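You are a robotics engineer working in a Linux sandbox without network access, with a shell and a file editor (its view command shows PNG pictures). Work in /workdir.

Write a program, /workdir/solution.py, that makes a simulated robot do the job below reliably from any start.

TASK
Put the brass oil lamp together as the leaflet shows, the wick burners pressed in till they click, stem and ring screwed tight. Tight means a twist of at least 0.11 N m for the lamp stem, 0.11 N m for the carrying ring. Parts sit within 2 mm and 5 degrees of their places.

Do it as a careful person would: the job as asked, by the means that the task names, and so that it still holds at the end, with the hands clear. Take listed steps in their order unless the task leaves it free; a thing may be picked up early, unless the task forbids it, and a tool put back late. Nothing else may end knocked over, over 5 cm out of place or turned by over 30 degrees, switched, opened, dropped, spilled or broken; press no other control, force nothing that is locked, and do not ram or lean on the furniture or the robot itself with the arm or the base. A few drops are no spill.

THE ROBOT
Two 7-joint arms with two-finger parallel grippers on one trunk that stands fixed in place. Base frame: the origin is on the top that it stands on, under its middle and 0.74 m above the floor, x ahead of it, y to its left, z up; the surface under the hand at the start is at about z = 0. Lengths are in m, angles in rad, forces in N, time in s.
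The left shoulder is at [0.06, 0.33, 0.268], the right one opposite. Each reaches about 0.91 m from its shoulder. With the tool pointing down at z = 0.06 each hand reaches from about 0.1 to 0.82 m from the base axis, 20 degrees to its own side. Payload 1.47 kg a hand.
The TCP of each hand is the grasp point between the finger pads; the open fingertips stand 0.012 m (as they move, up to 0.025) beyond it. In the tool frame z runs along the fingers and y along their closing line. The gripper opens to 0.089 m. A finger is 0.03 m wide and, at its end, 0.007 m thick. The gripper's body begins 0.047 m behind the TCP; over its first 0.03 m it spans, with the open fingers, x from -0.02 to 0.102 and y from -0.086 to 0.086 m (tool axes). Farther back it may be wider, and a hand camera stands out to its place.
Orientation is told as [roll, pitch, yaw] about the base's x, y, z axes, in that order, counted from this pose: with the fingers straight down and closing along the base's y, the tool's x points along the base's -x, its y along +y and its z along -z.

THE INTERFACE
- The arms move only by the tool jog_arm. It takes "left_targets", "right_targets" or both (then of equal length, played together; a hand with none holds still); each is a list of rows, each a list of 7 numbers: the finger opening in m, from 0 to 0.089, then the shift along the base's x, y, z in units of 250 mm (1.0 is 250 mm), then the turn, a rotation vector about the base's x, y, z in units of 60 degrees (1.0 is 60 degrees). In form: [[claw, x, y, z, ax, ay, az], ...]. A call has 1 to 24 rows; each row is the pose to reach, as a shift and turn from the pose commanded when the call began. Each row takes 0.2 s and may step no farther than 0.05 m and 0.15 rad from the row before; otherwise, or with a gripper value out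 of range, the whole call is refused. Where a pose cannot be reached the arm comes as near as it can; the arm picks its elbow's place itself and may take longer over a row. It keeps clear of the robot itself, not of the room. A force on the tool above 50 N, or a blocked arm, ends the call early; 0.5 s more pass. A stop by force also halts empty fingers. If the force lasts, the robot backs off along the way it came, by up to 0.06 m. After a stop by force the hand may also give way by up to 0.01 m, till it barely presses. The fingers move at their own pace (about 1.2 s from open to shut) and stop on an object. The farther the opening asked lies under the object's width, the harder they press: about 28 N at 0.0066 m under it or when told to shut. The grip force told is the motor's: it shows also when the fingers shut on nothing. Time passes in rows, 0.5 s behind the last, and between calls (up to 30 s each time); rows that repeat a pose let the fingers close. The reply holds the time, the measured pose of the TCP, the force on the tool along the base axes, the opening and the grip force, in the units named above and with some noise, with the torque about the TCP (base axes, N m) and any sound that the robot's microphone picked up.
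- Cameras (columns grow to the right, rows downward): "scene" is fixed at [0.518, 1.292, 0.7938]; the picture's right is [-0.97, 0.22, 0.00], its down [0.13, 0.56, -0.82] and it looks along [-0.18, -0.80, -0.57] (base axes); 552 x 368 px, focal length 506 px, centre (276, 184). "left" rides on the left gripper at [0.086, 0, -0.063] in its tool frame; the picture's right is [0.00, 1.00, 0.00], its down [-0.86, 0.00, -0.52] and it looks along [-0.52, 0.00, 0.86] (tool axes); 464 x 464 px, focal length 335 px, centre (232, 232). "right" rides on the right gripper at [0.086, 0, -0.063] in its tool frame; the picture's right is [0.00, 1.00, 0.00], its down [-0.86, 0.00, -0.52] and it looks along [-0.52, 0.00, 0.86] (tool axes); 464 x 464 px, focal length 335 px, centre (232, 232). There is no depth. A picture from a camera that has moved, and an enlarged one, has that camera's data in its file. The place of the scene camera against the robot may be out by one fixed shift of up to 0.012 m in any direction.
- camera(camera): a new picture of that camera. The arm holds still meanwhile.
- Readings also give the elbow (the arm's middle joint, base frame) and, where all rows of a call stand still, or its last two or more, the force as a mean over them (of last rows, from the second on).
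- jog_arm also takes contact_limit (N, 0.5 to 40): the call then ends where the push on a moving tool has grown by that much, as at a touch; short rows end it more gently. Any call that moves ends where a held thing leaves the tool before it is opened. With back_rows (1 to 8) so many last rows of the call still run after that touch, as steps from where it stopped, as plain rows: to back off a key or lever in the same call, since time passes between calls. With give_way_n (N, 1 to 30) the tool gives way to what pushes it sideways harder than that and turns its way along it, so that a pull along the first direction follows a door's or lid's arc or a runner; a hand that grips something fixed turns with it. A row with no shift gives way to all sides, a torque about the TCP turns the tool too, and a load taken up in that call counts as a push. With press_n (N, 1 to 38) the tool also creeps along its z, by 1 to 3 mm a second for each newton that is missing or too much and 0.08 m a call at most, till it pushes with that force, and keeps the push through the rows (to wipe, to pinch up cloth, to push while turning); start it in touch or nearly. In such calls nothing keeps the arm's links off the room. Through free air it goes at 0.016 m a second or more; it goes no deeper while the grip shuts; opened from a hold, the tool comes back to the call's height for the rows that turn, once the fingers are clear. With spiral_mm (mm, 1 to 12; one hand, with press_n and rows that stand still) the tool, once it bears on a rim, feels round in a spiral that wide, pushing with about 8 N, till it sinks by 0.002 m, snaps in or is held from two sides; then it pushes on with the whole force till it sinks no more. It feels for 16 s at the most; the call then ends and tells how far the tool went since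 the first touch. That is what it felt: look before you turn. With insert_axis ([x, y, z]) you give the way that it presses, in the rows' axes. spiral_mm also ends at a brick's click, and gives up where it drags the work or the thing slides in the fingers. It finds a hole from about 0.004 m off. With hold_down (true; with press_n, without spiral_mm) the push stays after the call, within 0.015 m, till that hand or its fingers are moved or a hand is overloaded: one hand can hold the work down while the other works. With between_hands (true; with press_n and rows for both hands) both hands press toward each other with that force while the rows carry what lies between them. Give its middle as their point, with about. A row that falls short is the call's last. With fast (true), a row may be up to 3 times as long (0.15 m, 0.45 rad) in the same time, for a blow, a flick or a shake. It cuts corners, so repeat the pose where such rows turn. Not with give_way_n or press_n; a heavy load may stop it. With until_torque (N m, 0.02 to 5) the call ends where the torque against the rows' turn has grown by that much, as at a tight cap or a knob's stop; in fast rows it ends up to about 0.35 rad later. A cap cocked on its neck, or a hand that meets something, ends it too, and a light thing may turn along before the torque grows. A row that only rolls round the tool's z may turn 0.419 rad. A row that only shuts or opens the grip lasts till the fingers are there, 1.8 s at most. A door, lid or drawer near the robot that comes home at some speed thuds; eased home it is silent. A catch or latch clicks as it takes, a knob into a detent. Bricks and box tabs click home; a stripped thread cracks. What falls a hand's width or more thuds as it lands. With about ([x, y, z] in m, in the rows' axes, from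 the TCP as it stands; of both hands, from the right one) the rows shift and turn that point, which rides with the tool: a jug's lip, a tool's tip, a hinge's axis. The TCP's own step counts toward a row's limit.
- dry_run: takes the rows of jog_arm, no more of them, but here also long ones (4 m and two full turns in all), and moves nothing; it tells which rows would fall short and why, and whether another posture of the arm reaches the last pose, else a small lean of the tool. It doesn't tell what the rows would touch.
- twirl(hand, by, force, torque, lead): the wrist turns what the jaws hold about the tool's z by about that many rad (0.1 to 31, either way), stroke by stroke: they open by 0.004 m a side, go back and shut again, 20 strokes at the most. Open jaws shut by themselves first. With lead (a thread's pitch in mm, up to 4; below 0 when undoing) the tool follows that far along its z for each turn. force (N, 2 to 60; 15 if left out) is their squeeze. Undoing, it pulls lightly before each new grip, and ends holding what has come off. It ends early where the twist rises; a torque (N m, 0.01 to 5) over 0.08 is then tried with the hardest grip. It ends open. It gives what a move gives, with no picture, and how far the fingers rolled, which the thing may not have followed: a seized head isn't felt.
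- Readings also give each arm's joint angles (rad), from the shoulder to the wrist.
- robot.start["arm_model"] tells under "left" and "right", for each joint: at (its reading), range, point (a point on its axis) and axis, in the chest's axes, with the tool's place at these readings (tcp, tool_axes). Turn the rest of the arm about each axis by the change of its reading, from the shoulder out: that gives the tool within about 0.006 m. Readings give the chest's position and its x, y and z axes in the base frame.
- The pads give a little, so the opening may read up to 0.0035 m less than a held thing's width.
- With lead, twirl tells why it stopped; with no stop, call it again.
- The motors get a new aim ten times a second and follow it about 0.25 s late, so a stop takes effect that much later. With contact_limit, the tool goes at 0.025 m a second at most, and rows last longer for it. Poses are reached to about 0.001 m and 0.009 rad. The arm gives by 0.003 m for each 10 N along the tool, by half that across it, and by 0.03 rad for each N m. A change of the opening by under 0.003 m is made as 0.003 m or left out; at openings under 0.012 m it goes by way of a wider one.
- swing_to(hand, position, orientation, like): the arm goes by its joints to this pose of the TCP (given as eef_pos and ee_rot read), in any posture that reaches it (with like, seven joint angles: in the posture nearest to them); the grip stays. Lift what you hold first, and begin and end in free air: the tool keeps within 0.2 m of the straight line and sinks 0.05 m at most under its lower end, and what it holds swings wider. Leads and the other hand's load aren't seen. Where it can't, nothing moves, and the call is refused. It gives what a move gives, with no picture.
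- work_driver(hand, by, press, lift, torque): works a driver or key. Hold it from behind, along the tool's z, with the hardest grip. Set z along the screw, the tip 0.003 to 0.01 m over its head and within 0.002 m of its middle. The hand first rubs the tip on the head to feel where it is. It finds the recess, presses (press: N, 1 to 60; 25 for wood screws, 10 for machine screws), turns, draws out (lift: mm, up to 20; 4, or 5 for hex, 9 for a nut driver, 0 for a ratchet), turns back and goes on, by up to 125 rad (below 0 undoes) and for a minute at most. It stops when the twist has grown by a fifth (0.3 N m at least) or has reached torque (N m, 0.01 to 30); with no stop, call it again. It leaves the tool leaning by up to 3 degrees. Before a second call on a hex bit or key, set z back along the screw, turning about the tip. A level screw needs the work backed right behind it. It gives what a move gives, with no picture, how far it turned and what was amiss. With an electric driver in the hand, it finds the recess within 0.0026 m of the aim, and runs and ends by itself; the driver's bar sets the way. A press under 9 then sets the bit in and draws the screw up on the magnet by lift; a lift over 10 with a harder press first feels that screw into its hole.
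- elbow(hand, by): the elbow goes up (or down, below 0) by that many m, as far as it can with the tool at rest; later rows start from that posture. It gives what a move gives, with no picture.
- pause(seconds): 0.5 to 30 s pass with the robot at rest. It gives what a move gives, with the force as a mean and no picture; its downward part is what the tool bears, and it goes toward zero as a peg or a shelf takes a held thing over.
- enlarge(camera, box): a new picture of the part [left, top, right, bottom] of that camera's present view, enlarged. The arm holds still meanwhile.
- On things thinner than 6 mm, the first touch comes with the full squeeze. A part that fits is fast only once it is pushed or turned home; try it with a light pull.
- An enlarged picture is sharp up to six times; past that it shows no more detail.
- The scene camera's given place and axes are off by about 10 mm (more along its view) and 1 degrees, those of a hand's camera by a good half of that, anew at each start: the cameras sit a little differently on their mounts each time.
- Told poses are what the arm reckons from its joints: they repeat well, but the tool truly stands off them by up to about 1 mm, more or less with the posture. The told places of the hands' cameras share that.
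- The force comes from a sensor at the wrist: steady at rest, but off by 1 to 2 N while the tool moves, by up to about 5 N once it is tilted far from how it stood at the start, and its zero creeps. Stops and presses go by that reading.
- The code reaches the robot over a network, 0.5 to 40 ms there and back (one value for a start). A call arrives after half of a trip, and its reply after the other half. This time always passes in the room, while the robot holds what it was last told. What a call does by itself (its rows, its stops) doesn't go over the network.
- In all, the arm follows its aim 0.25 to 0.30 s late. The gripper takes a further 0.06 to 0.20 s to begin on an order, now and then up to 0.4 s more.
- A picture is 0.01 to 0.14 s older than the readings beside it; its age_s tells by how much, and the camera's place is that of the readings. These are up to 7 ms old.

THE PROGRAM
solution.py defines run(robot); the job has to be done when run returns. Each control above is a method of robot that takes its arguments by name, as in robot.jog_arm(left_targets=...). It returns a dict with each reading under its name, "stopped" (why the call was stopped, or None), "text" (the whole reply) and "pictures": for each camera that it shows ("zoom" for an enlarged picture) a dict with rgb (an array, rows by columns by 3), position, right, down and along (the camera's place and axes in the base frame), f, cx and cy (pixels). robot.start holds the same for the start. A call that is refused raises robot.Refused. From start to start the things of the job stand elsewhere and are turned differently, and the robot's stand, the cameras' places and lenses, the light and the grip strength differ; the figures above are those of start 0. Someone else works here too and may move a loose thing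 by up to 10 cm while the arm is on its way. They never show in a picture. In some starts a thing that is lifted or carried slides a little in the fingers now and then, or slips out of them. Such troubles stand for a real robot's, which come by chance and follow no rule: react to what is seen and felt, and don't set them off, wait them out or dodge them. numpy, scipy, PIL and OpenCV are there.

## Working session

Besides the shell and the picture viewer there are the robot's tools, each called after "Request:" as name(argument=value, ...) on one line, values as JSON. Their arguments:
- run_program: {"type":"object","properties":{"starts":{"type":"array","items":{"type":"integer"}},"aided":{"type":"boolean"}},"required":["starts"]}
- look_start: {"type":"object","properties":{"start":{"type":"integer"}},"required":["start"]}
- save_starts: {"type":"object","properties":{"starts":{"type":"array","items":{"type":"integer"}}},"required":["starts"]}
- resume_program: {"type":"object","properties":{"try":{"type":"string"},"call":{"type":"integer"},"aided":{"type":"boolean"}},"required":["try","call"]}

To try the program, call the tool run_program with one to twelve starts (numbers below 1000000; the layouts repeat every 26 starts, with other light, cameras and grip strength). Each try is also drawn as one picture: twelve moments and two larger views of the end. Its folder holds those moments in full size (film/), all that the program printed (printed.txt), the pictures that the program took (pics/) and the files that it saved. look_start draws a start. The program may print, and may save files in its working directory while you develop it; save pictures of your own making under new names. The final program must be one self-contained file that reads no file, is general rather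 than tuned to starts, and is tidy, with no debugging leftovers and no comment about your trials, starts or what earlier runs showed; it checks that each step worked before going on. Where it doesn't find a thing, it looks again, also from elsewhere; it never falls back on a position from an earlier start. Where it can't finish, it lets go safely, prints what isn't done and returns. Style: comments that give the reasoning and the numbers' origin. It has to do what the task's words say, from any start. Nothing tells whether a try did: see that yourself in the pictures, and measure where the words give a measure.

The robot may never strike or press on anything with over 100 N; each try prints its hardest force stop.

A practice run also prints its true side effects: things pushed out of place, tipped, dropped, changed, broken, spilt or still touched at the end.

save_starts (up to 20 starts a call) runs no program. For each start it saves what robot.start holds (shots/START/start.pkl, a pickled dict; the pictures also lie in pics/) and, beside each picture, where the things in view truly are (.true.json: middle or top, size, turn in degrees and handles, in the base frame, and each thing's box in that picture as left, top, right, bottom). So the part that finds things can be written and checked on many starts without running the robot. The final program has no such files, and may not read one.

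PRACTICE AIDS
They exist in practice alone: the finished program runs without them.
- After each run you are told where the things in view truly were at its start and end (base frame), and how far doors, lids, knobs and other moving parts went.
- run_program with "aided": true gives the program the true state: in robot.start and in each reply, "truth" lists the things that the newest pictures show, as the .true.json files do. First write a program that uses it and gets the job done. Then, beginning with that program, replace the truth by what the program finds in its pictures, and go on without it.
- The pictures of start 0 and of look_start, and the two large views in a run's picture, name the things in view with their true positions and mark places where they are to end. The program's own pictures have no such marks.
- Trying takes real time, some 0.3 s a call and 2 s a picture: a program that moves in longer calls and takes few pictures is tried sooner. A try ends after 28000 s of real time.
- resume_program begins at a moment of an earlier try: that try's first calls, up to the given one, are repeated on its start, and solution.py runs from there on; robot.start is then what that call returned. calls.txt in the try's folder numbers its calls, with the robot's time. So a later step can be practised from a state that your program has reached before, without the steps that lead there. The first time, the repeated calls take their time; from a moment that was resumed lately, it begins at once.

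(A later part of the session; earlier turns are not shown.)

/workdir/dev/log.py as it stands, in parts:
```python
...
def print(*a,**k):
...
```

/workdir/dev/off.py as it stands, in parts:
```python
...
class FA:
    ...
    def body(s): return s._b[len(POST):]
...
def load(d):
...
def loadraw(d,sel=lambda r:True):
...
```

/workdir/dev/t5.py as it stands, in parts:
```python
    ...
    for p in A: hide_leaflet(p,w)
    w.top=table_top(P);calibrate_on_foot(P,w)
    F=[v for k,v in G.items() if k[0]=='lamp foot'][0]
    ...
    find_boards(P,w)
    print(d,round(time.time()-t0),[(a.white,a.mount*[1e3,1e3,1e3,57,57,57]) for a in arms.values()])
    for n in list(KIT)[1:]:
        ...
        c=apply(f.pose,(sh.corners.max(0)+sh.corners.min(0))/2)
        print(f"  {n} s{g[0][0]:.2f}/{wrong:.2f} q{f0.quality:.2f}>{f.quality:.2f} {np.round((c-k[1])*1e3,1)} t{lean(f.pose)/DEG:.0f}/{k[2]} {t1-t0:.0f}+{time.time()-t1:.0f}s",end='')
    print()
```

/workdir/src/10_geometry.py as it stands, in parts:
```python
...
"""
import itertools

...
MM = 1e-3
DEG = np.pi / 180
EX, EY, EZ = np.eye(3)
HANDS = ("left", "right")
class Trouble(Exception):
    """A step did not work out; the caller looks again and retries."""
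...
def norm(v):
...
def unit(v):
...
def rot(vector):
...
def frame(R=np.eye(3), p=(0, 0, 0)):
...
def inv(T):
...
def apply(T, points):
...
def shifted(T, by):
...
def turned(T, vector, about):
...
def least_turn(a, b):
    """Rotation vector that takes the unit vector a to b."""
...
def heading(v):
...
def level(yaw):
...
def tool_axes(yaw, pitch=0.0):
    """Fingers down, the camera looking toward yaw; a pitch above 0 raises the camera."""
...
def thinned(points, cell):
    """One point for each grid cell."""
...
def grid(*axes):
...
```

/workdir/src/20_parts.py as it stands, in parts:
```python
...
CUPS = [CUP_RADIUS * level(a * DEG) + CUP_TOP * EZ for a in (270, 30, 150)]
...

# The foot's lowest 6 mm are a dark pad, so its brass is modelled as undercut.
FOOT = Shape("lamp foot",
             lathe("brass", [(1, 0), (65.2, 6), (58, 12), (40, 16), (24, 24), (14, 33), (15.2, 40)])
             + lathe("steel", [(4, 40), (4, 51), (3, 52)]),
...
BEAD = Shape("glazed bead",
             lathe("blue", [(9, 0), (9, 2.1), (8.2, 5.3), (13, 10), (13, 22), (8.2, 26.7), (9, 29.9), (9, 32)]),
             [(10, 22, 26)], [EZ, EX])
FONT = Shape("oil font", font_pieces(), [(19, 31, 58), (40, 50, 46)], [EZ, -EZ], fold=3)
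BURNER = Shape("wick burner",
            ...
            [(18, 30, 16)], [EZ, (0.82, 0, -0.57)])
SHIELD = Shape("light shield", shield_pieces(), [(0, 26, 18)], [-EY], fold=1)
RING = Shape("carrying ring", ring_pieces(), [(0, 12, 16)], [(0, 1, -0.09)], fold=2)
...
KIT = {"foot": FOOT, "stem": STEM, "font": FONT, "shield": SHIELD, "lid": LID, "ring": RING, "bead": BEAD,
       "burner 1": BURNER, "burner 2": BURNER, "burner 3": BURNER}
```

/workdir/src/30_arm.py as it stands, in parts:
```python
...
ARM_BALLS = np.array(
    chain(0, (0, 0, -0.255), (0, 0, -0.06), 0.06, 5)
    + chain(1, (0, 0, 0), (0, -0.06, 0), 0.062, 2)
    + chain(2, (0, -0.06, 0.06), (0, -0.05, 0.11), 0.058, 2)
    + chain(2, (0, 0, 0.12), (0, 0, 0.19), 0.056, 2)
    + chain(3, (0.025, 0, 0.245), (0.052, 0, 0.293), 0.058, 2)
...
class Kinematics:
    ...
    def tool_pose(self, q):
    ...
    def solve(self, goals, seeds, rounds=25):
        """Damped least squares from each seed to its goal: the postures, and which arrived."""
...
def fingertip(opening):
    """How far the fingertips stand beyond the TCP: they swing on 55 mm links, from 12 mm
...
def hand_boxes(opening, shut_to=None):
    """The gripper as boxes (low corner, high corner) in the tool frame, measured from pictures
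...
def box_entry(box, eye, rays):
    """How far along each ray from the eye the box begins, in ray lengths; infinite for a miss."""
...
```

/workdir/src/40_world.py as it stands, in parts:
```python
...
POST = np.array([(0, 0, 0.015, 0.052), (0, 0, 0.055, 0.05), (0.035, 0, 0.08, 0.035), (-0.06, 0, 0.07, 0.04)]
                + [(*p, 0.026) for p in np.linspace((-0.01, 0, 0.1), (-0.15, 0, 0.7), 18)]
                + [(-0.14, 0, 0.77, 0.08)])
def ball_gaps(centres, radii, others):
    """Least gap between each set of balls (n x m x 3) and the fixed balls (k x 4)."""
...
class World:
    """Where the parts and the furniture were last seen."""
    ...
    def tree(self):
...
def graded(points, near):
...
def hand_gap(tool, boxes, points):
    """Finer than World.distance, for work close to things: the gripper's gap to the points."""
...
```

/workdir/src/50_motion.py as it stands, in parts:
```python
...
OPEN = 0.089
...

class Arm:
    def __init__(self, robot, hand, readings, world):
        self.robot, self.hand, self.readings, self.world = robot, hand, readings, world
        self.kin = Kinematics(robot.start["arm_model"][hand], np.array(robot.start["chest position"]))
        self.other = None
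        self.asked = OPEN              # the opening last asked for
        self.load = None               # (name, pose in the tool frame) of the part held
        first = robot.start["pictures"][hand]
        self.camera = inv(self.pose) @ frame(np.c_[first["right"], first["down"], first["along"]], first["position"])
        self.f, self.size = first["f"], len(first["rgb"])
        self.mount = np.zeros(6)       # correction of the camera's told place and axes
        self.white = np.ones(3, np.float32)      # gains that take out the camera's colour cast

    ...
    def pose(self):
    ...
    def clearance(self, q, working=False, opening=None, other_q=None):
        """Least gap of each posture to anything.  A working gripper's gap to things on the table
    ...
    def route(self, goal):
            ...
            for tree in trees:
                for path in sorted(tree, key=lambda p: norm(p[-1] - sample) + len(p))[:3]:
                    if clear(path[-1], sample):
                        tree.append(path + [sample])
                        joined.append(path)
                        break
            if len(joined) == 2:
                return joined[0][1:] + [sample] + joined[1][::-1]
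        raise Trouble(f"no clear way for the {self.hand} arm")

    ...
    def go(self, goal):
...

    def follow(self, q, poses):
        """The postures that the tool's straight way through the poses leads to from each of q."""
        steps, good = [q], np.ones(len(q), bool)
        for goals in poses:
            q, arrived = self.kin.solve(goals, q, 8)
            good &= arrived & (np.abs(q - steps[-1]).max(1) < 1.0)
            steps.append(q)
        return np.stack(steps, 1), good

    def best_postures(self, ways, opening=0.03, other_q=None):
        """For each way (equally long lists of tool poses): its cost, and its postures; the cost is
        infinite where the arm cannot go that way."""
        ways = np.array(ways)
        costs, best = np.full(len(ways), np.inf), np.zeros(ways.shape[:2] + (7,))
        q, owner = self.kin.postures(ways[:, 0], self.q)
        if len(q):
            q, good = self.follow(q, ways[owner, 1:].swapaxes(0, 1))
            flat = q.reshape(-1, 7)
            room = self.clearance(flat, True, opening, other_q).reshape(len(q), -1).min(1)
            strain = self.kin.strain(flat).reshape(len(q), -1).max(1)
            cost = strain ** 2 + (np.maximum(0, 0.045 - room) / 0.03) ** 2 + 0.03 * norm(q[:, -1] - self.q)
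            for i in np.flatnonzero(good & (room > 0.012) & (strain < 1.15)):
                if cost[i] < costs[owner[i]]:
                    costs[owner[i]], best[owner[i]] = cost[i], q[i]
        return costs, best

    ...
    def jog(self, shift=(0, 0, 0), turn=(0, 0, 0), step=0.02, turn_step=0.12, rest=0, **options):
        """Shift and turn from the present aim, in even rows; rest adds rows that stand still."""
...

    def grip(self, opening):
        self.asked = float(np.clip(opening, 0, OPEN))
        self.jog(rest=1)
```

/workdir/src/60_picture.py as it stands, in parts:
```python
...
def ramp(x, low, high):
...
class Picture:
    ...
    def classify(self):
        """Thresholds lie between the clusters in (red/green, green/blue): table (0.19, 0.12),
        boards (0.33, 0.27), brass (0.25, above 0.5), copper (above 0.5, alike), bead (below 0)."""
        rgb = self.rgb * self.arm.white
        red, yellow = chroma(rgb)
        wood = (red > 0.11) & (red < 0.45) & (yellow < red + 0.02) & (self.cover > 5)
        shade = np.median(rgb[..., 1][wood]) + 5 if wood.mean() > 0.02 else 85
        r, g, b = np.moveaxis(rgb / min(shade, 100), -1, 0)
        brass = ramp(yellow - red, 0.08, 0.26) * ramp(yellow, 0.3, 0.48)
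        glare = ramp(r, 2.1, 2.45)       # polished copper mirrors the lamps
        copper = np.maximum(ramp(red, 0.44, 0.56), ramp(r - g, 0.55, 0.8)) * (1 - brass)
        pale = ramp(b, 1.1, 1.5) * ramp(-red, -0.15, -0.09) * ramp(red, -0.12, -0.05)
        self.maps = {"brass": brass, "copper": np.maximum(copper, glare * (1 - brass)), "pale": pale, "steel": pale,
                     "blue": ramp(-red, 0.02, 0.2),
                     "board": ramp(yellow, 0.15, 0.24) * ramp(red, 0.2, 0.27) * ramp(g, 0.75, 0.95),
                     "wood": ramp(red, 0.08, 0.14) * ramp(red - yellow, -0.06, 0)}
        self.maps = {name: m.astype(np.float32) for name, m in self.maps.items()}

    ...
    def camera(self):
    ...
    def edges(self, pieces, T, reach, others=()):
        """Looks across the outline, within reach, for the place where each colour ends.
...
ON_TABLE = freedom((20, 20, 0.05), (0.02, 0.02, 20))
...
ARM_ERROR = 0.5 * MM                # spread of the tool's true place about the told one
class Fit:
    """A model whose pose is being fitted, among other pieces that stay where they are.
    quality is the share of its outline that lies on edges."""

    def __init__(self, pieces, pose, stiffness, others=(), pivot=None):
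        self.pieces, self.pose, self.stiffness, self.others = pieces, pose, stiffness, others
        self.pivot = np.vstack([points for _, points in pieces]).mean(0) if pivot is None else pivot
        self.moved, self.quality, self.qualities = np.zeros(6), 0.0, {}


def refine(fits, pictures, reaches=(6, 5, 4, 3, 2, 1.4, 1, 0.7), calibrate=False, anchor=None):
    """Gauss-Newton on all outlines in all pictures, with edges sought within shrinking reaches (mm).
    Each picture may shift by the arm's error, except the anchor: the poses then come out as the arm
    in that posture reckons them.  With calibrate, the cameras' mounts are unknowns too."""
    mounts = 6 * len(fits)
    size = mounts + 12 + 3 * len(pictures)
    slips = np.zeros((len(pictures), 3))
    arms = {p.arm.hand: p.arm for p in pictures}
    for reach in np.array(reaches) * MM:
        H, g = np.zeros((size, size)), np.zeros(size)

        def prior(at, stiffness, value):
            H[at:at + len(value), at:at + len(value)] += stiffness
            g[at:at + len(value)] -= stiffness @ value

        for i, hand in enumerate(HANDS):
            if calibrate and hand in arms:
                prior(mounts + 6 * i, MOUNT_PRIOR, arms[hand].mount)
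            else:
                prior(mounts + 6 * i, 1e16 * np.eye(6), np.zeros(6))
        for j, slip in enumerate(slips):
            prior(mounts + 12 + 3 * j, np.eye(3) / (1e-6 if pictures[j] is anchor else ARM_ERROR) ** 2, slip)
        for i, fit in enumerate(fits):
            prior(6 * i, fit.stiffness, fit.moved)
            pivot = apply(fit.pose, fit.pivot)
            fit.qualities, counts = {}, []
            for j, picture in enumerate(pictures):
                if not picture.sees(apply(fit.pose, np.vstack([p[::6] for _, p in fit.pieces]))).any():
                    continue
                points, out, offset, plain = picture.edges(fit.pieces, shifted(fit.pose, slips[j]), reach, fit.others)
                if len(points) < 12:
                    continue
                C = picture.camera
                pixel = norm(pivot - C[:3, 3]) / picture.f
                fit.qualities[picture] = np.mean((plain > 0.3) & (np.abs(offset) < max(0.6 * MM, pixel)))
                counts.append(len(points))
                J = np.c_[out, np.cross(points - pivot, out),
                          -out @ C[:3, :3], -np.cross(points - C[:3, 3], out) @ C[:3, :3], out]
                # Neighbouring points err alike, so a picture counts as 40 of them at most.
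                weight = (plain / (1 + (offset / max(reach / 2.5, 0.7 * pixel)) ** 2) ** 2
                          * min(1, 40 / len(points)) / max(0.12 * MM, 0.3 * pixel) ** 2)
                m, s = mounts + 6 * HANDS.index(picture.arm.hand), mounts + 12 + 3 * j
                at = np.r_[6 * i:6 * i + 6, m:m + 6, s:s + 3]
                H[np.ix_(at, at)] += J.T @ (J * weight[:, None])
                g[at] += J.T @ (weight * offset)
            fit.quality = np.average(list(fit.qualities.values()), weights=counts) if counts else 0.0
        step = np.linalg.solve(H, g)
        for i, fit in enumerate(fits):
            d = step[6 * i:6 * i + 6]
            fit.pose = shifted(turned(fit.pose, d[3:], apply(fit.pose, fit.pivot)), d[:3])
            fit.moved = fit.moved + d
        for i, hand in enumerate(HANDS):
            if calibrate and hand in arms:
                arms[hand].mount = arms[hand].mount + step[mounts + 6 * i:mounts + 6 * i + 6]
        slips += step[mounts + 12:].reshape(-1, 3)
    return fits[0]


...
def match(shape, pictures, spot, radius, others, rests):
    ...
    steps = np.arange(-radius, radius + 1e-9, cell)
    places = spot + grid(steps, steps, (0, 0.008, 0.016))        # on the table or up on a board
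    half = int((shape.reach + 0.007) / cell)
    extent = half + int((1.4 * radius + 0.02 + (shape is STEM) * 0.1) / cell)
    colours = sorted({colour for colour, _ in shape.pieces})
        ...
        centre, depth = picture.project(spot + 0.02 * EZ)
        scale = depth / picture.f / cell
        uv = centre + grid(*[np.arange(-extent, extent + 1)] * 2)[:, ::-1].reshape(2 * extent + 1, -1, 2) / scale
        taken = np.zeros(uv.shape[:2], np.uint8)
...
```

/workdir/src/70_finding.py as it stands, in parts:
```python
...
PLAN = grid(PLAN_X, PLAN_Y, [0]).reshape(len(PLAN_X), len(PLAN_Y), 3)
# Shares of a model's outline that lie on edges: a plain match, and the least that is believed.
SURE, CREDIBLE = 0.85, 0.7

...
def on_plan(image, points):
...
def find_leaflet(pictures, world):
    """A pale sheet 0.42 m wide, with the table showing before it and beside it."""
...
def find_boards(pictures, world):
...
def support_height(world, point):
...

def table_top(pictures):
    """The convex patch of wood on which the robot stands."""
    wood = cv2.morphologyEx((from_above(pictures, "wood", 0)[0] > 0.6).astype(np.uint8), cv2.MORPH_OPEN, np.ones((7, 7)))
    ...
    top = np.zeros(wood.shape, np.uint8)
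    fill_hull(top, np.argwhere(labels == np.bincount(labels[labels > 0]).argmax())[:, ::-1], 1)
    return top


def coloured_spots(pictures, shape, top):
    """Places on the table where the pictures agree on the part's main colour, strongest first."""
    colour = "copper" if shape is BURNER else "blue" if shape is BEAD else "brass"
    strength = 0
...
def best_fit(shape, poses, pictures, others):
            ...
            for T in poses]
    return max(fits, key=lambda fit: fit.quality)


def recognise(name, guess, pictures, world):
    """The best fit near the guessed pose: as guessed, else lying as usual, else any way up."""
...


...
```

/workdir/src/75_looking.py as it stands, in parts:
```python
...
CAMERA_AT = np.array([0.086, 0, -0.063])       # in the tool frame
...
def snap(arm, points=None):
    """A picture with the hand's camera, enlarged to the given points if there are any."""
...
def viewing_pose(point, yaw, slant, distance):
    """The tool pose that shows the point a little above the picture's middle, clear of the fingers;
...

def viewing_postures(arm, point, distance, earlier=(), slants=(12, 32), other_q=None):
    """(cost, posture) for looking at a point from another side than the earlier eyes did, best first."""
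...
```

View /tmp/m.png

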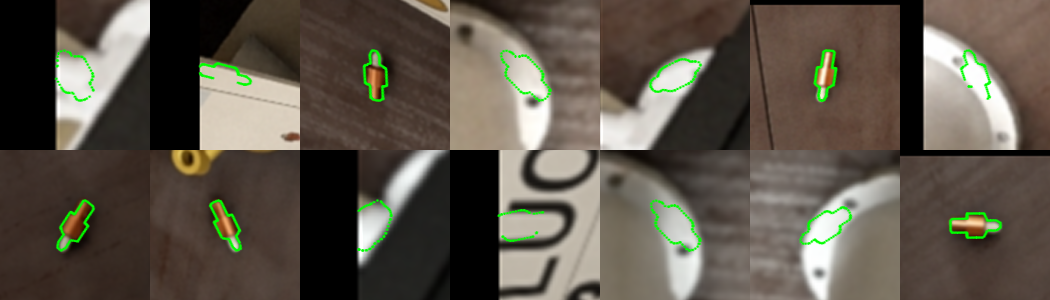

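```bash
cd /workdir && python3 - <<'EOF'
s=open('src/20_parts.py').read()
s=s.replace("[(1, 0), (65.2, 6), (58, 12), (40, 16)","[(1, 0), (65, 6.8), (58, 12.5), (40, 16)").replace("lowest 6 mm","lowest 7 mm")
open('src/20_parts.py','w').write(s)
s=open('src/60_picture.py').read()
s=s.replace('''        glare = ramp(r, 2.1, 2.45)       # polished copper mirrors the lamps
        copper = np.maximum(ramp(red, 0.44, 0.56), ramp(r - g, 0.55, 0.8)) * (1 - brass)
''','''        copper = np.maximum(ramp(red, 0.44, 0.56), ramp(r - g, 0.55, 0.8)) * (1 - brass)
        # Polished copper mirrors the lamps: a glaring patch counts if copper lies round it.
        glare = ramp(r, 2.1, 2.45)
        patches = ndimage.label(cv2.dilate(glare, np.ones((5, 5))) > 0)[0]
        rim = np.bincount(patches.ravel(), ((glare == 0) * (copper - 0.2)).ravel())
        glare *= rim[patches] > 0
''')
s=s.replace('''    size = mounts + 12 + 3 * len(pictures)
    slips = np.zeros((len(pictures), 3))
''','''    size = mounts + 12 + 4 * len(pictures)
    slips = np.zeros((len(pictures), 4))        # each picture's shift, and by how many pixels blur swells things
''')
s=s.replace('''            prior(mounts + 12 + 3 * j, np.eye(3) / (1e-6 if pictures[j] is anchor else ARM_ERROR) ** 2, slip)
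''','''            spread = np.array([1e-6 if pictures[j] is anchor else ARM_ERROR] * 3 + [0.3])
            prior(mounts + 12 + 4 * j, np.diag(spread ** -2.0), slip)
''')
s=s.replace("shifted(fit.pose, slips[j]), reach, fit.others)","shifted(fit.pose, slips[j, :3]), reach, fit.others)")
s=s.replace('''                fit.qualities[picture] =''','''                offset -= pixel * slips[j, 3]
                fit.qualities[picture] =''')
s=s.replace("@ C[:3, :3], out]","@ C[:3, :3], out, np.full(len(out), pixel)]")
s=s.replace("mounts + 12 + 3 * j\n","mounts + 12 + 4 * j\n").replace("m:m + 6, s:s + 3]","m:m + 6, s:s + 4]")
s=s.replace("        scale = depth / picture.f / cell\n","        scale = max(depth, 0.03) / picture.f / cell\n")
open('src/60_picture.py','w').write(s)
s=open('src/70_finding.py').read()
s=s.replace('''def table_top(pictures):
    """The convex patch of wood on which the robot stands."""''','''def find_table_top(pictures, world, shoulders):
    """The convex patch of wood, less what the robot's three flanges and the leaflet stand on."""''')
s=s.replace('''[:, ::-1], 1)
    return top
''','''[:, ::-1], 1)
    for flange in shoulders + [np.zeros(3)]:
        top[norm((PLAN - flange)[..., :2]) < 0.06] = 0
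    behind, across, _ = np.moveaxis(apply(inv(world.leaflet), PLAN), -1, 0)
    top[((behind > 0) & (np.abs(across) < 0.215)) | (PLAN @ world.wall[0] > world.wall[1] + 0.03)] = 0
    world.top = top
''')
open('src/70_finding.py','w').write(s)
s=open('dev/t5.py').read()
s=s.replace("w.top=table_top(P)","find_table_top(P,w,[np.array([.06,y,0]) for y in(.33,-.33)])").replace("(a.white,a.mount*[1e3,1e3,1e3,57,57,57])","a.mount*[1e3,1e3,1e3,57,57,57]").replace(" {t1-t0:.0f}+{time.time()-t1:.0f}s","")
open('dev/t5.py','w').write(s)
EOF
export OMP_NUM_THREADS=1 OPENBLAS_NUM_THREADS=1; (python3 dev/t5.py runs/009_start{0,3,9} > /tmp/o1 2>&1 &  python3 dev/t5.py runs/009_start{19,22,24} > /tmp/o2 2>&1; wait); cat /tmp/o1 /tmp/o2 | sed 's/array//g; s/, dtype=float32//g; s/  */ /g'
```

```text
Traceback (most recent call last):
 File "/workdir/dev/t5.py", line 12, in <module>
 find_table_top(P,w,[np.([.06,y,0]) for y in(.33,-.33)]);calibrate_on_foot(P,w)
 ~~~~~~~~~~~~~~~~~^^^^^
 File "<string>", line 1174, in calibrate_on_foot
 File "<string>", line 914, in refine
ValueError: cannot reshape of size 80 into shape (3)
Traceback (most recent call last):
 File "/workdir/dev/t5.py", line 12, in <module>
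 find_table_top(P,w,[np.([.06,y,0]) for y in(.33,-.33)]);calibrate_on_foot(P,w)
 ~~~~~~~~~~~~~~~~~^^^^^
 File "<string>", line 1174, in calibrate_on_foot
 File "<string>", line 914, in refine
ValueError: cannot reshape of size 80 into shape (3)
```

```bash
cd /workdir && sed -i 's/slips += step\[mounts + 12:\].reshape(-1, 3)/slips += step[mounts + 12:].reshape(-1, 4)/' src/60_picture.py
export OMP_NUM_THREADS=1 OPENBLAS_NUM_THREADS=1; (python3 dev/t5.py runs/009_start{0,3,9} > /tmp/o1 2>&1 &  python3 dev/t5.py runs/009_start{19,22,24} > /tmp/o2 2>&1; wait); cat /tmp/o1 /tmp/o2 | sed 's/array//g; s/, dtype=float32//g; s/  */ /g'
```

```text
runs/009_start0 14 [([ -6.62, 1.29, -13.75, 0.37, 0.63, -0.31]), ([ 3.88, 1.21, 2.48, 0.1 , -0.28, 0.29])]
 stem s0.38/0.19 q0.91>0.92 [ 0.7 -0.2 1. ] t0/0 font s0.40/0.10 q0.50>0.97 [ 8.6 19.2 11.5] t34/34 shield s0.18/-0.04 q0.41>1.00 [ 0. 0.2 -0.9] t90/90 lid s0.86/0.45 q1.00>0.98 [ 0.4 0.5 -0.5] t1/0 ring s0.70/-0.19 q0.98>0.97 [ 0.9 1.2 -1.8] t96/95 bead s0.79/0.00 q0.95>0.91 [-0.3 0.4 -1.7] t2/0 burner 1 s0.47/0.00 q0.79>0.00 [64.1 49.4 0.8] t89/90 burner 2 s0.47/0.00 q0.77>0.94 [ 0.5 0.3 -0.3] t90/90 burner 3 s0.26/0.00 q0.62>0.93 [0.1 0.2 0.1] t90/90
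runs/009_start3 14 [([-3.62, -2.02, -3.88, 0.07, 0.34, -0.32]), ([ 4.6 , -4.84, 0.89, 0.19, 0.64, -0.15])]
 stem s0.54/0.11 q0.93>0.91 [ 0.3 -0.4 1.5] t0/0 font s0.42/0.02 q0.49>0.97 [ 0.9 20.6 11.4] t34/34 shield s0.01/0.01 q0.00>0.00 [ 39.3 -289.7 -12.8] t90/6 lid s0.87/0.46 q0.99>0.98 [ 0.2 -0.1 -0.4] t1/0 ring s0.73/0.05 q0.97>0.96 [ 0. 0.8 -0.9] t96/95 bead s0.84/0.00 q0.86>0.83 [ 0. -0.2 -0.7] t5/0 burner 1 s0.55/-0.08 q0.77>0.00 [-115.5 58.1 0.3] t85/90 burner 2 s0.55/-0.08 q0.76>0.92 [-0.6 -0. -0.7] t90/90 burner 3 s0.51/-0.08 q0.74>0.94 [-0.1 0. -0.2] t89/90
runs/009_start9 13 [([-1.51, -1.93, 8.34, -0.27, 0.7 , 0.57]), ([-3.94, 1.41, -7.48, -0.09, -0.56, 1.18])]
 stem s0.63/0.12 q0.84>0.87 [-0.4 -0.4 0.1] t0/0 font s0.54/0.05 q0.95>0.93 [-1.3 0.4 0.2] t4/3 shield s0.30/-0.26 q0.84>0.99 [-0.2 -0.6 -0.8] t73/73 lid s0.66/0.36 q0.93>0.99 [-0.5 0.2 -0.4] t26/26 ring s0.68/-0.10 q0.97>1.00 [-0.8 -0.3 -1.2] t96/95 bead s0.82/-0.10 q0.92>0.99 [-0.9 0.1 -1.4] t2/0 burner 1 s0.57/0.00 q0.85>0.90 [-0.8 0.2 -0.8] t89/90 burner 2 s0.49/0.00 q0.78>0.92 [-1.1 -0.5 -0.5] t90/90 burner 3 s0.42/0.00 q0.72>0.96 [-0.1 0.3 -1. ] t89/90
runs/009_start19 15 [([-9.07, 2.75, 0.74, 0.32, -0.29, 0.41]), ([ 8.37, -2.61, 4.78, 0.5 , -0.02, 0.83])]
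 stem s0.26/0.08 q0.93>0.93 [ 0.3 -0. 1.4] t0/0 font s0.48/0.07 q0.93>0.98 [24. -2.9 -2.2] t6/6 shield s0.59/-0.11 q0.90>0.98 [-0.1 0.2 0. ] t90/90 lid s0.90/0.39 q1.00>0.98 [ 0.1 0.6 -0.5] t1/0 ring s0.47/-0.15 q0.81>0.94 [ 0.6 0.4 -0.7] t110/110 bead s0.81/-0.31 q0.94>0.89 [ 0.4 -0.1 -0.9] t2/0 burner 1 s0.60/0.00 q0.87>0.95 [ 0.1 0.4 -0.4] t90/90 burner 2 s0.34/0.00 q0.75>0.92 [-0. 0.3 -0.7] t89/90 burner 3 s0.13/0.00 q0.72>0.99 [ 0.2 0.2 -1.7] t78/90
runs/009_start22 15 [([ 2.97, 4.81, -8.67, -0.49, -0.51, -0.03]), ([-3.06, 1.37, -6.08, 0.5 , 0.5 , 0.08])]
 stem s0.54/0.06 q0.96>0.89 [-0.4 -0.3 -0. ] t0/0 font s0.60/0.05 q0.88>0.97 [ 5.9 -22.7 -0.4] t0/0 shield s0.63/-0.05 q0.91>0.97 [ 0.1 -0.1 0.8] t90/90 lid s0.90/0.45 q0.98>0.98 [ 0. 0.3 -0.3] t1/0 ring s0.73/-0.22 q0.99>0.97 [-1. -0.5 -1.3] t96/95 bead s0.50/0.00 q0.72>0.84 [-0.5 0.5 -0.7] t177/0 burner 1 s0.54/0.00 q0.85>0.98 [-0.5 0.1 -0.7] t89/90 burner 2 s0.47/0.00 q0.76>0.95 [-0.2 0.5 -1.1] t89/90 burner 3 s0.05/0.00 q0.51>0.85 [-0.4 1.2 -1.3] t112/90
runs/009_start24 12 [([ 3.96, 1.79, -2.49, -0.42, -0.16, 0.29]), ([-6.81, 5.21, -3.96, 0.9 , -0.1 , -0.11])]
 stem s0.56/0.10 q0.87>0.87 [-0.2 -0.2 -0.8] t0/0 font s0.64/0.07 q0.95>0.97 [23.1 -5.2 -2.6] t4/4 shield s0.10/-0.08 q0.30>0.98 [-0.3 0.2 -1.9] t71/71 lid s0.90/0.36 q1.00>0.97 [-0.8 0.1 -0.8] t1/0 ring s0.20/-0.35 q0.69>0.96 [-0.7 0.7 -2. ] t109/109 bead s0.54/-0.32 q0.78>0.92 [-0.4 1. -1.1] t2/0 burner 1 s0.65/0.00 q0.86>0.92 [ 0.3 0.5 -0.5] t90/90 burner 2 s0.54/0.00 q0.80>0.94 [ 0.4 0.8 -0.7] t90/90 burner 3 s0.33/0.00 q0.77>0.88 [-0.6 0.8 -1.2] t89/90
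```

```bash
cd /workdir && python3 - <<'EOF'
s=open('src/20_parts.py').read()
s=s.replace("[(0, 26, 18)], [-EY], fold=1)","[(0, 26, 18)], [-EY, (0, -0.09, 1)], fold=1)")
s=s.replace("[EZ, -EZ], fold=3)","[EZ, (0, -0.56, 0.83)], fold=3)")
open('src/20_parts.py','w').write(s)

s=open('src/60_picture.py').read()
s=s.replace('''        # Polished copper mirrors the lamps: a glaring patch counts if copper lies round it.''','''        # Polished copper mirrors the lamps.  Unlike white paint, such a glaring patch has a warm rim.''')
s=s.replace("((glare == 0) * (copper - 0.2)).ravel()","((g < 2.3) * (np.maximum(copper, brass) - 0.08)).ravel()")
s=s.replace('''    quality is the share of its outline that lies on edges."""''','''    quality is the share of its outline that lies on edges; spread is how uncertain the pivot's place
    is against that of the last model fitted with it."""''')
s=s.replace("self.moved, self.quality, self.qualities = np.zeros(6), 0.0, {}","self.moved, self.quality, self.qualities, self.spread = np.zeros(6), 0.0, {}, np.inf")
s=s.replace('''reshape(-1, 4)
    return fits[0]''','''reshape(-1, 4)
    for i, fit in enumerate(fits[:-1]):
        apart = np.eye(3, size, 6 * i) - np.eye(3, size, mounts - 6)
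        fit.spread = np.sqrt(np.linalg.eigvalsh(apart[:2] @ np.linalg.solve(H, apart[:2].T)).max())
    return fits[0]''')
open('src/60_picture.py','w').write(s)

s=open('src/70_finding.py').read()
s=s.replace('''def recognise(name, guess''','''def squared_up(shape, T):
    """Of the poses that look alike, the one with a level y axis, and the bead's z upward."""
    if shape.fold:
        return T
    axis = -T[:3, 2] if shape is BEAD and T[2, 2] < 0 else T[:3, 2]
    R = rot(EZ * heading(axis)) @ rot(EY * np.arccos(np.clip(axis[2], -1, 1)))
    return frame(R, apply(T, shape.middle) - R @ shape.middle)


def settle(shape, fit, pictures, world):
    """Pictures from above tell height and tilt poorly.  So a part is taken to lie flat on the table
    or a board wherever that suits them as well as the free fit does."""
    T = squared_up(shape, fit.pose)
    middle, up = apply(T, shape.middle), T[2, :3]
    for rest in shape.rests:
        spins = np.arange(shape.fold) * 2 * np.pi / shape.fold if shape.fold else [heading(up) - heading(rest)]
        turn = min((least_turn(T[:3, :3] @ rot(EZ * spin) @ rest, EZ) for spin in spins), key=norm)
        flat = turned(T, turn, middle)
        drop = apply(flat, shape.corners)[:, 2].min() - support_height(world, middle)
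        if norm(turn) < 25 * DEG and abs(drop) < 5 * MM:
            rested = refine([Fit(shape.pieces, shifted(flat, -drop * EZ), ON_TABLE, fit.others)], pictures)
            if rested.quality > fit.quality - 0.03:
                return rested
    fit.pose = T
    return fit


def recognise(name, guess''')
s=s.replace('''key=lambda fit: fit.quality)
    return best
''','''key=lambda fit: fit.quality)
    return settle(shape, best, pictures, world)
''').replace("SURE, CREDIBLE = 0.85, 0.7","SURE, CREDIBLE = 0.8, 0.7")
open('src/70_finding.py','w').write(s)

s=open('src/50_motion.py').read()
s=s.replace('''        first = robot.start["pictures"][hand]''','''        self.parking = None            # a posture out of the other arm's way
        first = robot.start["pictures"][hand]''')
s=s.replace('''    def follow(self, q, poses):''','''    def choose_parking(self):
        """Drawn in and turned to its own side, as far as the wall allows."""
        side = np.sign(self.kin.shoulder[1])
        choices = grid(np.radians([95, 70, 120, 45, 20]) * side, np.radians([0, 90, 180, 270]))
        costs, q = self.best_postures([[frame(tool_axes(out + yaw), self.kin.shoulder + 0.27 * level(out) + 0.12 * EZ)]
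                                       for out, yaw in choices], OPEN)
        cramped = np.maximum(0, 0.05 - self.clearance(q[:, 0])) / 0.01
        self.parking = q[np.argmin(costs + cramped + np.abs(np.abs(choices[:, 0]) - 95 * DEG)), 0]

    @property
    def aside(self):
        """The posture that the other arm's plans may count on; None for the present one."""
        return None if self.load else self.parking

    def travel(self, postures):
        """Goes to the last of the postures, once the other arm has left room for all of them."""
        other = self.other
        needed = np.vstack([self.body(q) for q in postures])
        if other.aside is not None:
            try:
                if ball_gaps(needed[None, :, :3], needed[:, 3], other.body())[0] > 0.06:
                    return self.go(postures[-1])
            except NoWay:
                pass
            other.go(other.parking)
        self.go(postures[-1])

    def follow(self, q, poses):''')
s=s.replace('raise Trouble(f"no clear way','raise NoWay(f"no clear way')
s=s.replace('''class Arm:''','''class NoWay(Trouble):
    """No route was found; nothing has moved."""


class Arm:''')
s=s.replace("def best_postures(self, ways, opening=0.03, other_q=None):","def best_postures(self, ways, opening):").replace("self.clearance(flat, True, opening, other_q)","self.clearance(flat, True, opening, self.other.aside)")
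s=s.replace('''    def grip(self, opening):''','''    def lower(self, height, limit, step=5 * MM):
        """Straight down to a height, or till the push has grown by limit; gives the way that is left."""
        self.jog((height - self.pose[2, 3]) * EZ, step=step, contact_limit=limit)
        return self.pose[2, 3] - height

    def grip(self, opening):''')
open('src/50_motion.py','w').write(s)

s=open('src/75_looking.py').read()
i=s.index('def viewing_postures')
s=s[:i]+'''def visible_share(eye, points, balls, tool, boxes):
    """How many of the points neither the balls nor a gripper hide from the eye."""
    rays, centres = points - eye, balls[:, :3] - eye
    along = np.clip(centres @ unit(rays).T, 0, norm(rays))
    misses = (centres ** 2).sum(1)[:, None] - 2 * along * (centres @ unit(rays).T) + along ** 2
    seen = (misses > balls[:, 3:] ** 2).all(0)
    for box in boxes:
        seen &= box_entry(box, apply(inv(tool), eye), rays @ tool[:3, :3]) > 1
    return seen.mean()


def viewing_postures(arm, subjects, distance, slants, earlier):
    """(cost, arm, posture) for seeing all the clouds of points, from another side than the earlier
    pictures did."""
    points = np.vstack(subjects)
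    middle = (points.min(0) + points.max(0)) / 2
    poses = [viewing_pose(middle, yaw * DEG, slant * DEG, distance + more)
             for yaw in range(0, 360, 24) for slant in slants for more in (0, 0.1)]
    costs, q = arm.best_postures([[T] for T in poses], arm.width)
    other, things = arm.other, arm.world.tree().data
    other_q = other.q if other.aside is None else other.aside
    things = things[(norm(things - middle) < 0.4) & (cKDTree(points).query(things, distance_upper_bound=0.02)[0] > 0.008)]
    fixed = np.vstack([POST, other.body(other_q)[:len(ARM_BALLS)], np.c_[things, np.full(len(things), 0.005)]])
    gripper = other.kin.tool_pose(other_q)[0], hand_boxes(other.width)
    ranked = []
    for T, cost, posture in zip(poses, costs, q[:, 0]):
        if np.isfinite(cost) and arm.clearance(posture, other_q=other_q)[0] > 0.025:
            eye = apply(T, CAMERA_AT)
            balls = np.vstack([fixed, arm.body(posture)[:len(ARM_BALLS)]])
            seen = min(visible_share(eye, s[::len(s) // 40 + 1], balls, *gripper) for s in subjects)
            apart = min([norm(np.cross(unit(eye - middle), unit(p.camera[:3, 3] - middle))) for p in earlier] + [0.8])
            in_the_way = arm.clearance(posture)[0] < 0.025
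            if seen > 0.25:
                ranked.append((cost + 5 * (1 - seen) + 6 * (0.8 - apart) + 5 * norm(eye - middle)
                               + 0.15 * norm(posture - arm.q) + 0.5 * in_the_way, arm, posture))
    return ranked


def look(arms, subjects, slants, earlier=(), margin=0.012):
    """One of the arms goes to where it sees the subjects best, and takes a picture of them."""
    points = np.vstack(subjects)
    distance = 0.17 + 0.55 * min(np.ptp(points, axis=0).max() + 2 * margin, 0.3)
    ranked = sorted((r for arm in arms for r in viewing_postures(arm, subjects, distance, slants, earlier)),
                    key=lambda r: r[0])
    for _, arm, posture in ranked[:3]:
        try:
            arm.travel([posture])
        except NoWay:
            continue
        return snap(arm, (thinned(points, 0.008)[:, None] + margin * np.vstack([np.eye(3), -np.eye(3)])).reshape(-1, 3))
    raise Trouble("there is no place to look from")

'''
open('src/75_looking.py','w').write(s)
EOF
cat > src/80_grips.py <<'EOF'

# ---------------------------------------------------------------- choosing a grip

# Places on the pads, in the tool's x and z, where the middle of the held stretch may come to lie.
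PAD_X, PAD_Z = np.arange(-15, 15.1, 1.5)[:, None] * MM, np.arange(-3, 29, 1.0) * MM
AMPLE, SCANT = 4.5 * MM, 1.3 * MM       # gaps: no worry, and just over the arm's error
PLAY = 14 * MM                          # how much wider than the part the fingers come down
LET_GO = 7 * MM                         # and how much they open to let go
HOVER = 0.07

Plan = namedtuple("Plan", "cost arm grip width goal postures")


def careful_boxes(opening, shut_to=None):
    """Far from the pads, an error of a degree or two counts: the gripper's body is taken 4 mm larger."""
    boxes = hand_boxes(opening, shut_to)
    boxes[8:] += np.array([[-4], [4]]) * MM
    return boxes


def table_gaps(R, centre, boxes):
    """The gripper's height over the table, for each place of the centre on the pads."""
    return centre[2] + (boxes * R[2]).min(1).sum(1).min() - PAD_X * R[2, 0] - PAD_Z * R[2, 2]


def point_gaps(local, boxes):
    """Likewise its gap to points, which are given from the centre along the tool's axes."""
    squares = np.full((PAD_X.size, PAD_Z.size), AMPLE ** 2, np.float32)
    least, most = np.array([PAD_X.min(), 0, PAD_Z.min()]) - AMPLE, np.array([PAD_X.max(), 0, PAD_Z.max()]) + AMPLE
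    for low, high in boxes:
        near = local[(local[:, 1] > low[1] - AMPLE) & (local[:, 1] < high[1] + AMPLE)]
        near = near[((near > low - most) & (near < high - least)).all(1)]
        if len(near):
            dx, dy, dz = (np.maximum(0, np.maximum(low[i] - v, v - high[i])).astype(np.float32) ** 2
                          for i, v in enumerate(near[:, i, None, None] + by for i, by in enumerate((PAD_X, 0, PAD_Z))))
            squares = np.minimum(squares, (dx + dy + dz).min(0))
    return np.sqrt(squares)


def gap_cost(gaps):
    return np.where(gaps < SCANT, np.inf, (np.maximum(0, AMPLE - gaps) / (3 * MM)) ** 3)


def hold_cost(axis, length, width):
    """A long line of contact, well inside the pads' edges, keeps the part from pivoting."""
    t = np.linspace(-length / 2, length / 2, 21)[:, None, None]
    inside = np.minimum(0.015 - np.abs(PAD_X + t * axis[0]), fingertip(width) - PAD_Z - t * axis[2])
    line = ramp(inside, 0.5 * MM, 3.5 * MM).mean(0) * length
    off_centre = (PAD_X ** 2 + (PAD_Z - 0.008) ** 2) / 0.04 ** 2
    return np.where(line < 2.5 * MM, np.inf, 7 * MM / np.maximum(line, MM) + off_centre)


def tilt_cost(R):
    """Upright tools reach best, and feel forces best."""
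    return 0.3 * (np.arccos(np.clip(-R[2, 2], -1, 1)) / (45 * DEG)) ** 2 + 2 * R[2, 1] ** 2


def grip_choices(world, name, pose, goals, coaxial):
    """(cost, part's pose in the tool frame, width, goal) for every grip with which the gripper has
    room both where the part lies and at a goal."""
    shape, choices = KIT[name], []
    for low, high, width in shape.grips[:1] if coaxial else shape.grips:
        centre = EZ * (low + high) / 2
        own = graded(shape.cloud, centre) - centre
        taking, leaving = careful_boxes(width + PLAY, width), careful_boxes(width + LET_GO, width)
        surroundings, at_goal = {}, {}

        def room_cost(T, R, boxes):
            place, R = apply(T, centre), T[:3, :3] @ R
            gaps = table_gaps(R, place, boxes)
            if R[2, 2] > 0.1 or abs(R[2, 1]) > 0.72 or gaps.max() < SCANT:
                return np.inf
            key = tuple(place.round(4))
            if key not in surroundings:
                surroundings[key] = world.points(place, [name]) - place
            return gap_cost(np.minimum(gaps, point_gaps(surroundings[key] @ R, boxes))) + tilt_cost(R)

        for pitch, around in grid([0] if coaxial else np.arange(-180, 180, 7.5), np.arange(0, 360, 15)) * DEG:
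            R = tool_axes(around, pitch)
            if min(goal[2, :3] @ R[:, 2] for goal in goals) > 0.1:
                continue
            cost = room_cost(pose, R, taking)
            if np.isinf(cost).all():
                continue
            local = own @ R
            beside = local[np.abs(local[:, 1]) > width / 2 + 0.5 * MM]       # the rest lies between the pads
            cost = cost + hold_cost(R[2], high - low, width) + gap_cost(np.minimum(
                point_gaps(beside, taking[[0, 1, 2, 4, 5, 6]]), point_gaps(local, taking[[3, *range(7, 13)]])))
            if coaxial:
                cost[np.abs(PAD_X[:, 0]) > 0.1 * MM] = np.inf
            for goal in goals if np.isfinite(cost).any() else []:
                key = tuple(np.r_[(goal[:3, :3] @ R).ravel(), apply(goal, centre)].round(3))
                if key not in at_goal:
                    at_goal[key] = room_cost(goal, R, leaving)
                total = cost + at_goal[key]
                i, k = np.unravel_index(total.argmin(), total.shape)
                if np.isfinite(total[i, k]):
                    choices.append((total[i, k], frame(R.T, (PAD_X[i, 0], 0, PAD_Z[k]) - R.T @ centre), width, goal))
    return sorted(choices, key=lambda c: c[0])


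def upward(tool, by):
    """The way straight up from a pose, which is the way down to it too."""
    return [shifted(tool, h * EZ) for h in np.linspace(0, by, 3)]


def way_is_free(world, tool, by, boxes, without):
    points = world.points(apply(tool, 0.015 * EZ), without)
    return all(hand_gap(shifted(tool, h * EZ), boxes, points) > 0.6 * MM for h in np.arange(0, by, 0.006))


def plan_transfer(arms, world, name, pose, goals, rise, coaxial=False):
    """The cheapest way for one hand to take the part and lower it by rise to one of the goals, or None."""
    choices, known, best = grip_choices(world, name, pose, goals, coaxial), {}, None

    def reaching(arm, tools, by, opening):
        """Costs and postures, worked out once for tool poses within a centimetre or so of each other."""
        keys = [(arm, by, *T[:3, :3].round(2).ravel(), *(T[:3, 3] / 0.015).round()) for T in tools]
        new = {key: T for key, T in zip(keys, tools) if key not in known}
        if new:
            known.update(zip(new, zip(*arm.best_postures([upward(T, by) for T in new.values()], opening))))
        return [known[key] for key in keys]

    for first in range(0, len(choices), 300):
        batch = choices[first:first + 300]
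        if best and best.cost < batch[0][0] + 0.7:
            break
        opening, plans = max(c[2] for c in batch) + PLAY, []
        for arm in arms:
            takes = reaching(arm, [pose @ inv(c[1]) for c in batch], HOVER, opening)
            takes = [(c, take) for c, take in zip(batch, takes) if np.isfinite(take[0])]
            puts = reaching(arm, [c[3] @ inv(c[1]) for c, _ in takes], rise, opening)
            plans += [Plan(c[0] + take[0] + put[0], arm, *c[1:], take[1]) for (c, take), put in zip(takes, puts)]
        for plan in sorted(plans, key=lambda p: p.cost)[:40]:
            if plan.cost >= (best.cost if best else np.inf):
                break
            boxes = hand_boxes(plan.width + PLAY, plan.width)
            if way_is_free(world, pose @ inv(plan.grip), HOVER, boxes, [name]):
                best = plan
    return best


def best_way(arms, world, tools, by, opening, without, shut_to=None):
    """Of several tool poses, the one that an arm best comes straight down to: (arm, index, postures)."""
    boxes, points = careful_boxes(opening, shut_to), world.points(apply(tools[0], 0.015 * EZ), without)
    room = [gap_cost(max(hand_gap(T, boxes, points), SCANT)) + tilt_cost(T) for T in tools]
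    ways = []
    for arm in arms:
        costs, postures = arm.best_postures([upward(T, by) for T in tools], opening)
        ways += [(cost + room[i], arm, i, postures[i]) for i, cost in enumerate(costs) if np.isfinite(cost)]
    for _, arm, i, postures in sorted(ways, key=lambda w: w[0]):
        if way_is_free(world, tools[i], by, hand_boxes(opening, shut_to), without):
            return arm, i, postures
    raise NoWay("no hand gets there")


def free_spots(world, name, shoulders):
    """A few places on the table with room all round, handy for both arms."""
    spots = grid(np.arange(0.2, 0.6, 0.02), np.arange(-0.4, 0.6, 0.02), [0])
    spots = spots[on_plan(cv2.erode(world.top, np.ones((35, 35))), spots) > 0]
    things = np.vstack([world.furniture] + [apply(T, KIT[n].sparse) for n, T in world.poses.items() if n != name])
    room = cKDTree(things[:, :2]).query(spots[:, :2])[0]
    merit = np.minimum(room, 0.14) - 0.3 * sum(np.maximum(0, np.abs(norm((spots - s)[:, :2]) - 0.45) - 0.1) for s in shoulders)
    chosen = []
    for i in np.argsort(-merit):
        if room[i] > min(KIT[name].reach, 0.065) + 0.015 and all(norm(spots[i] - s) > 0.1 for s in chosen):
            chosen.append(spots[i])
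    return chosen[:4]

EOF
sed -i 's/^import itertools$/import itertools\nfrom collections import namedtuple/' src/10_geometry.py
cat > dev/t7.py <<'EOF'
# offline planning test on the close-up runs
exec(open('dev/off.py').read())
SEAT=dict(stem=.04,bead=.086,font=.118,lid=.162,shield=.192,ring=.240)
for d in sys.argv[1:]:
    st=pickle.load(open(f"shots/{d.split('start')[1]}/start.pkl",'rb'));w=World();rd=dict(st)
    A,fa=loadraw(d,lambda r:'of' not in r);poses,m=pickle.load(open(d+'/close.pkl','rb'))
    for h in m: fa[h].mount=m[h]
    find_leaflet(A,w);find_boards(A,w)
    arms=L,R=[Arm(types.SimpleNamespace(start=st),h,rd,w) for h in HANDS];L.other=R;R.other=L
    for k,T in poses.items():
        n=[n for n in KIT if KIT[n].name==k[0] and n not in w.poses][0];w.poses[n]=squared_up(KIT[n],T)
    for a in arms: a.choose_parking()
    print(d,[a.kin.tool_pose(a.parking)[0,:3,3] for a in arms]);c=np.r_[w.poses['foot'][:2,3],0];cups=list(CUPS)
    for n in ['stem','bead','font','burner 1','burner 2','burner 3','lid','shield','ring']:
        if n not in w.poses: continue
        yaws=np.arange(0,360,15)*DEG
        if n=='shield': yaws=heading(w.poses['font'][:3,0])+np.arange(3)*120*DEG
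        pl=[apply(w.poses['font'],u)-EZ*.006 for u in cups] if 'burner' in n else [c+EZ*SEAT[n]]
        goals=[frame(rot(EZ*y),p) for p in pl for y in yaws];t0=time.time()
        p=plan_transfer(arms,w,n,w.poses[n],goals,0.04 if n=='stem' or 'burner' in n else .276-SEAT[n],n=='stem')
        if p:
            T=w.poses[n]@inv(p.grip);G=p.goal@inv(p.grip);g=[x for x in KIT[n].grips if x[2]==p.width][0]
            print(f" {n} {time.time()-t0:.0f}s c{p.cost:.1f} {p.arm.hand[0]} w{p.width*1e3:.0f} pitch {np.arcsin(T[2,0])/DEG:.0f}>{np.arcsin(G[2,0])/DEG:.0f} roll {np.arcsin(T[2,1])/DEG:.0f}",apply(p.grip,EZ*(g[0]+g[1])/2)[::2]*1e3,end=';')
        else: print(f' {n} NONE {time.time()-t0:.0f}s',end=';')
        w.poses[n]=p.goal if p else goals[0]
        if 'burner' in n: cups.pop(int(np.argmin([norm(x-w.poses[n][:3,3]) for x in pl])))
    print()
EOF
export OMP_NUM_THREADS=1 OPENBLAS_NUM_THREADS=1; (python3 dev/t7.py runs/009_start{0,3,9} > /tmp/o1 2>&1 &  python3 dev/t7.py runs/009_start{19,22,24} > /tmp/o2 2>&1; wait); cat /tmp/o1 /tmp/o2 | sed 's/array//g; s/  */ /g'
```

```text
runs/009_start0 [([0.04, 0.6 , 0.39]), ([-0.08, -0.56, 0.39])]
 stem 0s c0.3 l w8 pitch 0>0 roll 0 [0. 8.]; bead 1s c1.3 l w26 pitch -38>-38 roll 1 [ 4.5 19. ]; font 5s c1.0 l w58 pitch -4>-38 roll -1 [ 0. 15.]; burner 1 3s c4.1 r w14 pitch 53>-38 roll 0 [-10.5 23. ]; burner 2 NONE 2s; burner 3 1s c3.3 r w14 pitch 0>90 roll 0 [-9. 21.]; lid 2s c1.1 l w16 pitch 0>0 roll 0 [ 0. 21.]; shield 2s c1.3 l w18 pitch -37>52 roll 0 [-7.5 19. ]; ring NONE 1s;
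runs/009_start3 [([0.04, 0.6 , 0.39]), ([-0.08, -0.56, 0.39])]
 stem 0s c0.3 l w8 pitch -0>0 roll -0 [0. 8.]; bead 1s c1.3 l w26 pitch -36>-37 roll 1 [ 3. 19.]; font 5s c1.0 l w58 pitch -4>30 roll -1 [ 9. 14.]; burner 1 3s c2.4 r w14 pitch 0>90 roll 0 [-9. 21.]; burner 2 2s c3.5 r w14 pitch 51>-38 roll 0 [-10.5 23. ]; burner 3 NONE 1s; lid 2s c1.1 l w16 pitch -1>0 roll -1 [ 0. 21.]; shield 4s c0.5 l w18 pitch 3>8 roll -4 [-3. 17.]; ring 1s c3.3 r w16 pitch 7>-90 roll 2 [-9. 22.];
runs/009_start9 [([0.04, 0.6 , 0.39]), ([ 0.04, -0.6 , 0.39])]
 stem 0s c0.3 l w8 pitch 0>0 roll 0 [0. 8.]; bead 1s c1.3 l w26 pitch -38>-38 roll 0 [ 6. 18.]; font 4s c1.1 l w58 pitch 19>22 roll 1 [ 9. 16.]; burner 1 4s c2.4 r w14 pitch -1>-90 roll 0 [ 9. 21.]; burner 2 NONE 2s; burner 3 1s c2.5 l w14 pitch -0>-90 roll 0 [ 9. 21.]; lid 3s c1.2 l w16 pitch -19>7 roll 0 [ 0. 21.]; shield 2s c1.2 l w18 pitch 13>-60 roll -4 [ 9. 11.]; ring NONE 0s;
runs/009_start19 [([0.04, 0.6 , 0.39]), ([-0.07, -0.56, 0.39])]
 stem 0s c0.3 l w8 pitch 0>0 roll 0 [0. 8.]; bead 2s c1.3 l w26 pitch -38>-38 roll 0 [ 6. 17.]; font 4s c1.1 r w58 pitch 34>30 roll 4 [ 9. 14.]; burner 1 4s c2.3 l w14 pitch 0>90 roll 0 [-9. 21.]; burner 2 2s c2.6 l w14 pitch -0>-90 roll 0 [ 9. 21.]; burner 3 NONE 1s; lid 2s c1.1 l w16 pitch -1>0 roll -1 [ 0. 21.]; shield 2s c1.2 l w18 pitch 45>-45 roll -0 [ 9. 18.];
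runs/009_start22 [([0.04, 0.6 , 0.39]), ([-0.07, -0.56, 0.39])]
 stem 0s c0.3 l w8 pitch 0>0 roll 0 [0. 8.]; bead 1s c1.3 l w26 pitch -38>-38 roll -0 [ 4.5 18. ]; font 3s c1.7 l w58 pitch 22>22 roll -1 [10.5 16. ]; burner 1 1s c2.4 r w14 pitch -0>-90 roll 0 [ 9. 21.]; burner 2 NONE 2s; burner 3 1s c2.4 l w14 pitch -0>-90 roll 0 [ 9. 21.]; lid 3s c1.1 l w16 pitch 0>0 roll -0 [ 0. 21.]; shield 2s c1.2 l w18 pitch 45>-45 roll -1 [ 9. 18.]; ring NONE 0s;
runs/009_start24 [([0.04, 0.6 , 0.39]), ([-0.07, -0.56, 0.39])]
 stem 0s c0.3 l w8 pitch -0>0 roll 0 [0. 8.]; bead 2s c1.5 l w26 pitch -37>-38 roll 0 [ 3. 20.]; font 4s c1.1 l w58 pitch 32>30 roll -3 [ 9. 14.]; burner 1 4s c2.4 l w14 pitch -0>-90 roll 0 [ 9. 21.]; burner 2 1s c2.5 l w14 pitch 0>-90 roll 0 [ 9. 21.]; burner 3 1s c2.4 r w14 pitch -3>-90 roll 0 [ 9. 22.]; lid 3s c1.4 l w16 pitch -1>0 roll 0 [ 0. 21.]; shield 2s c1.0 l w18 pitch 40>-30 roll -7 [ 0. 19.]; ring 1s c5.2 l w16 pitch 55>-52 roll -11 [-15. 18.];
```

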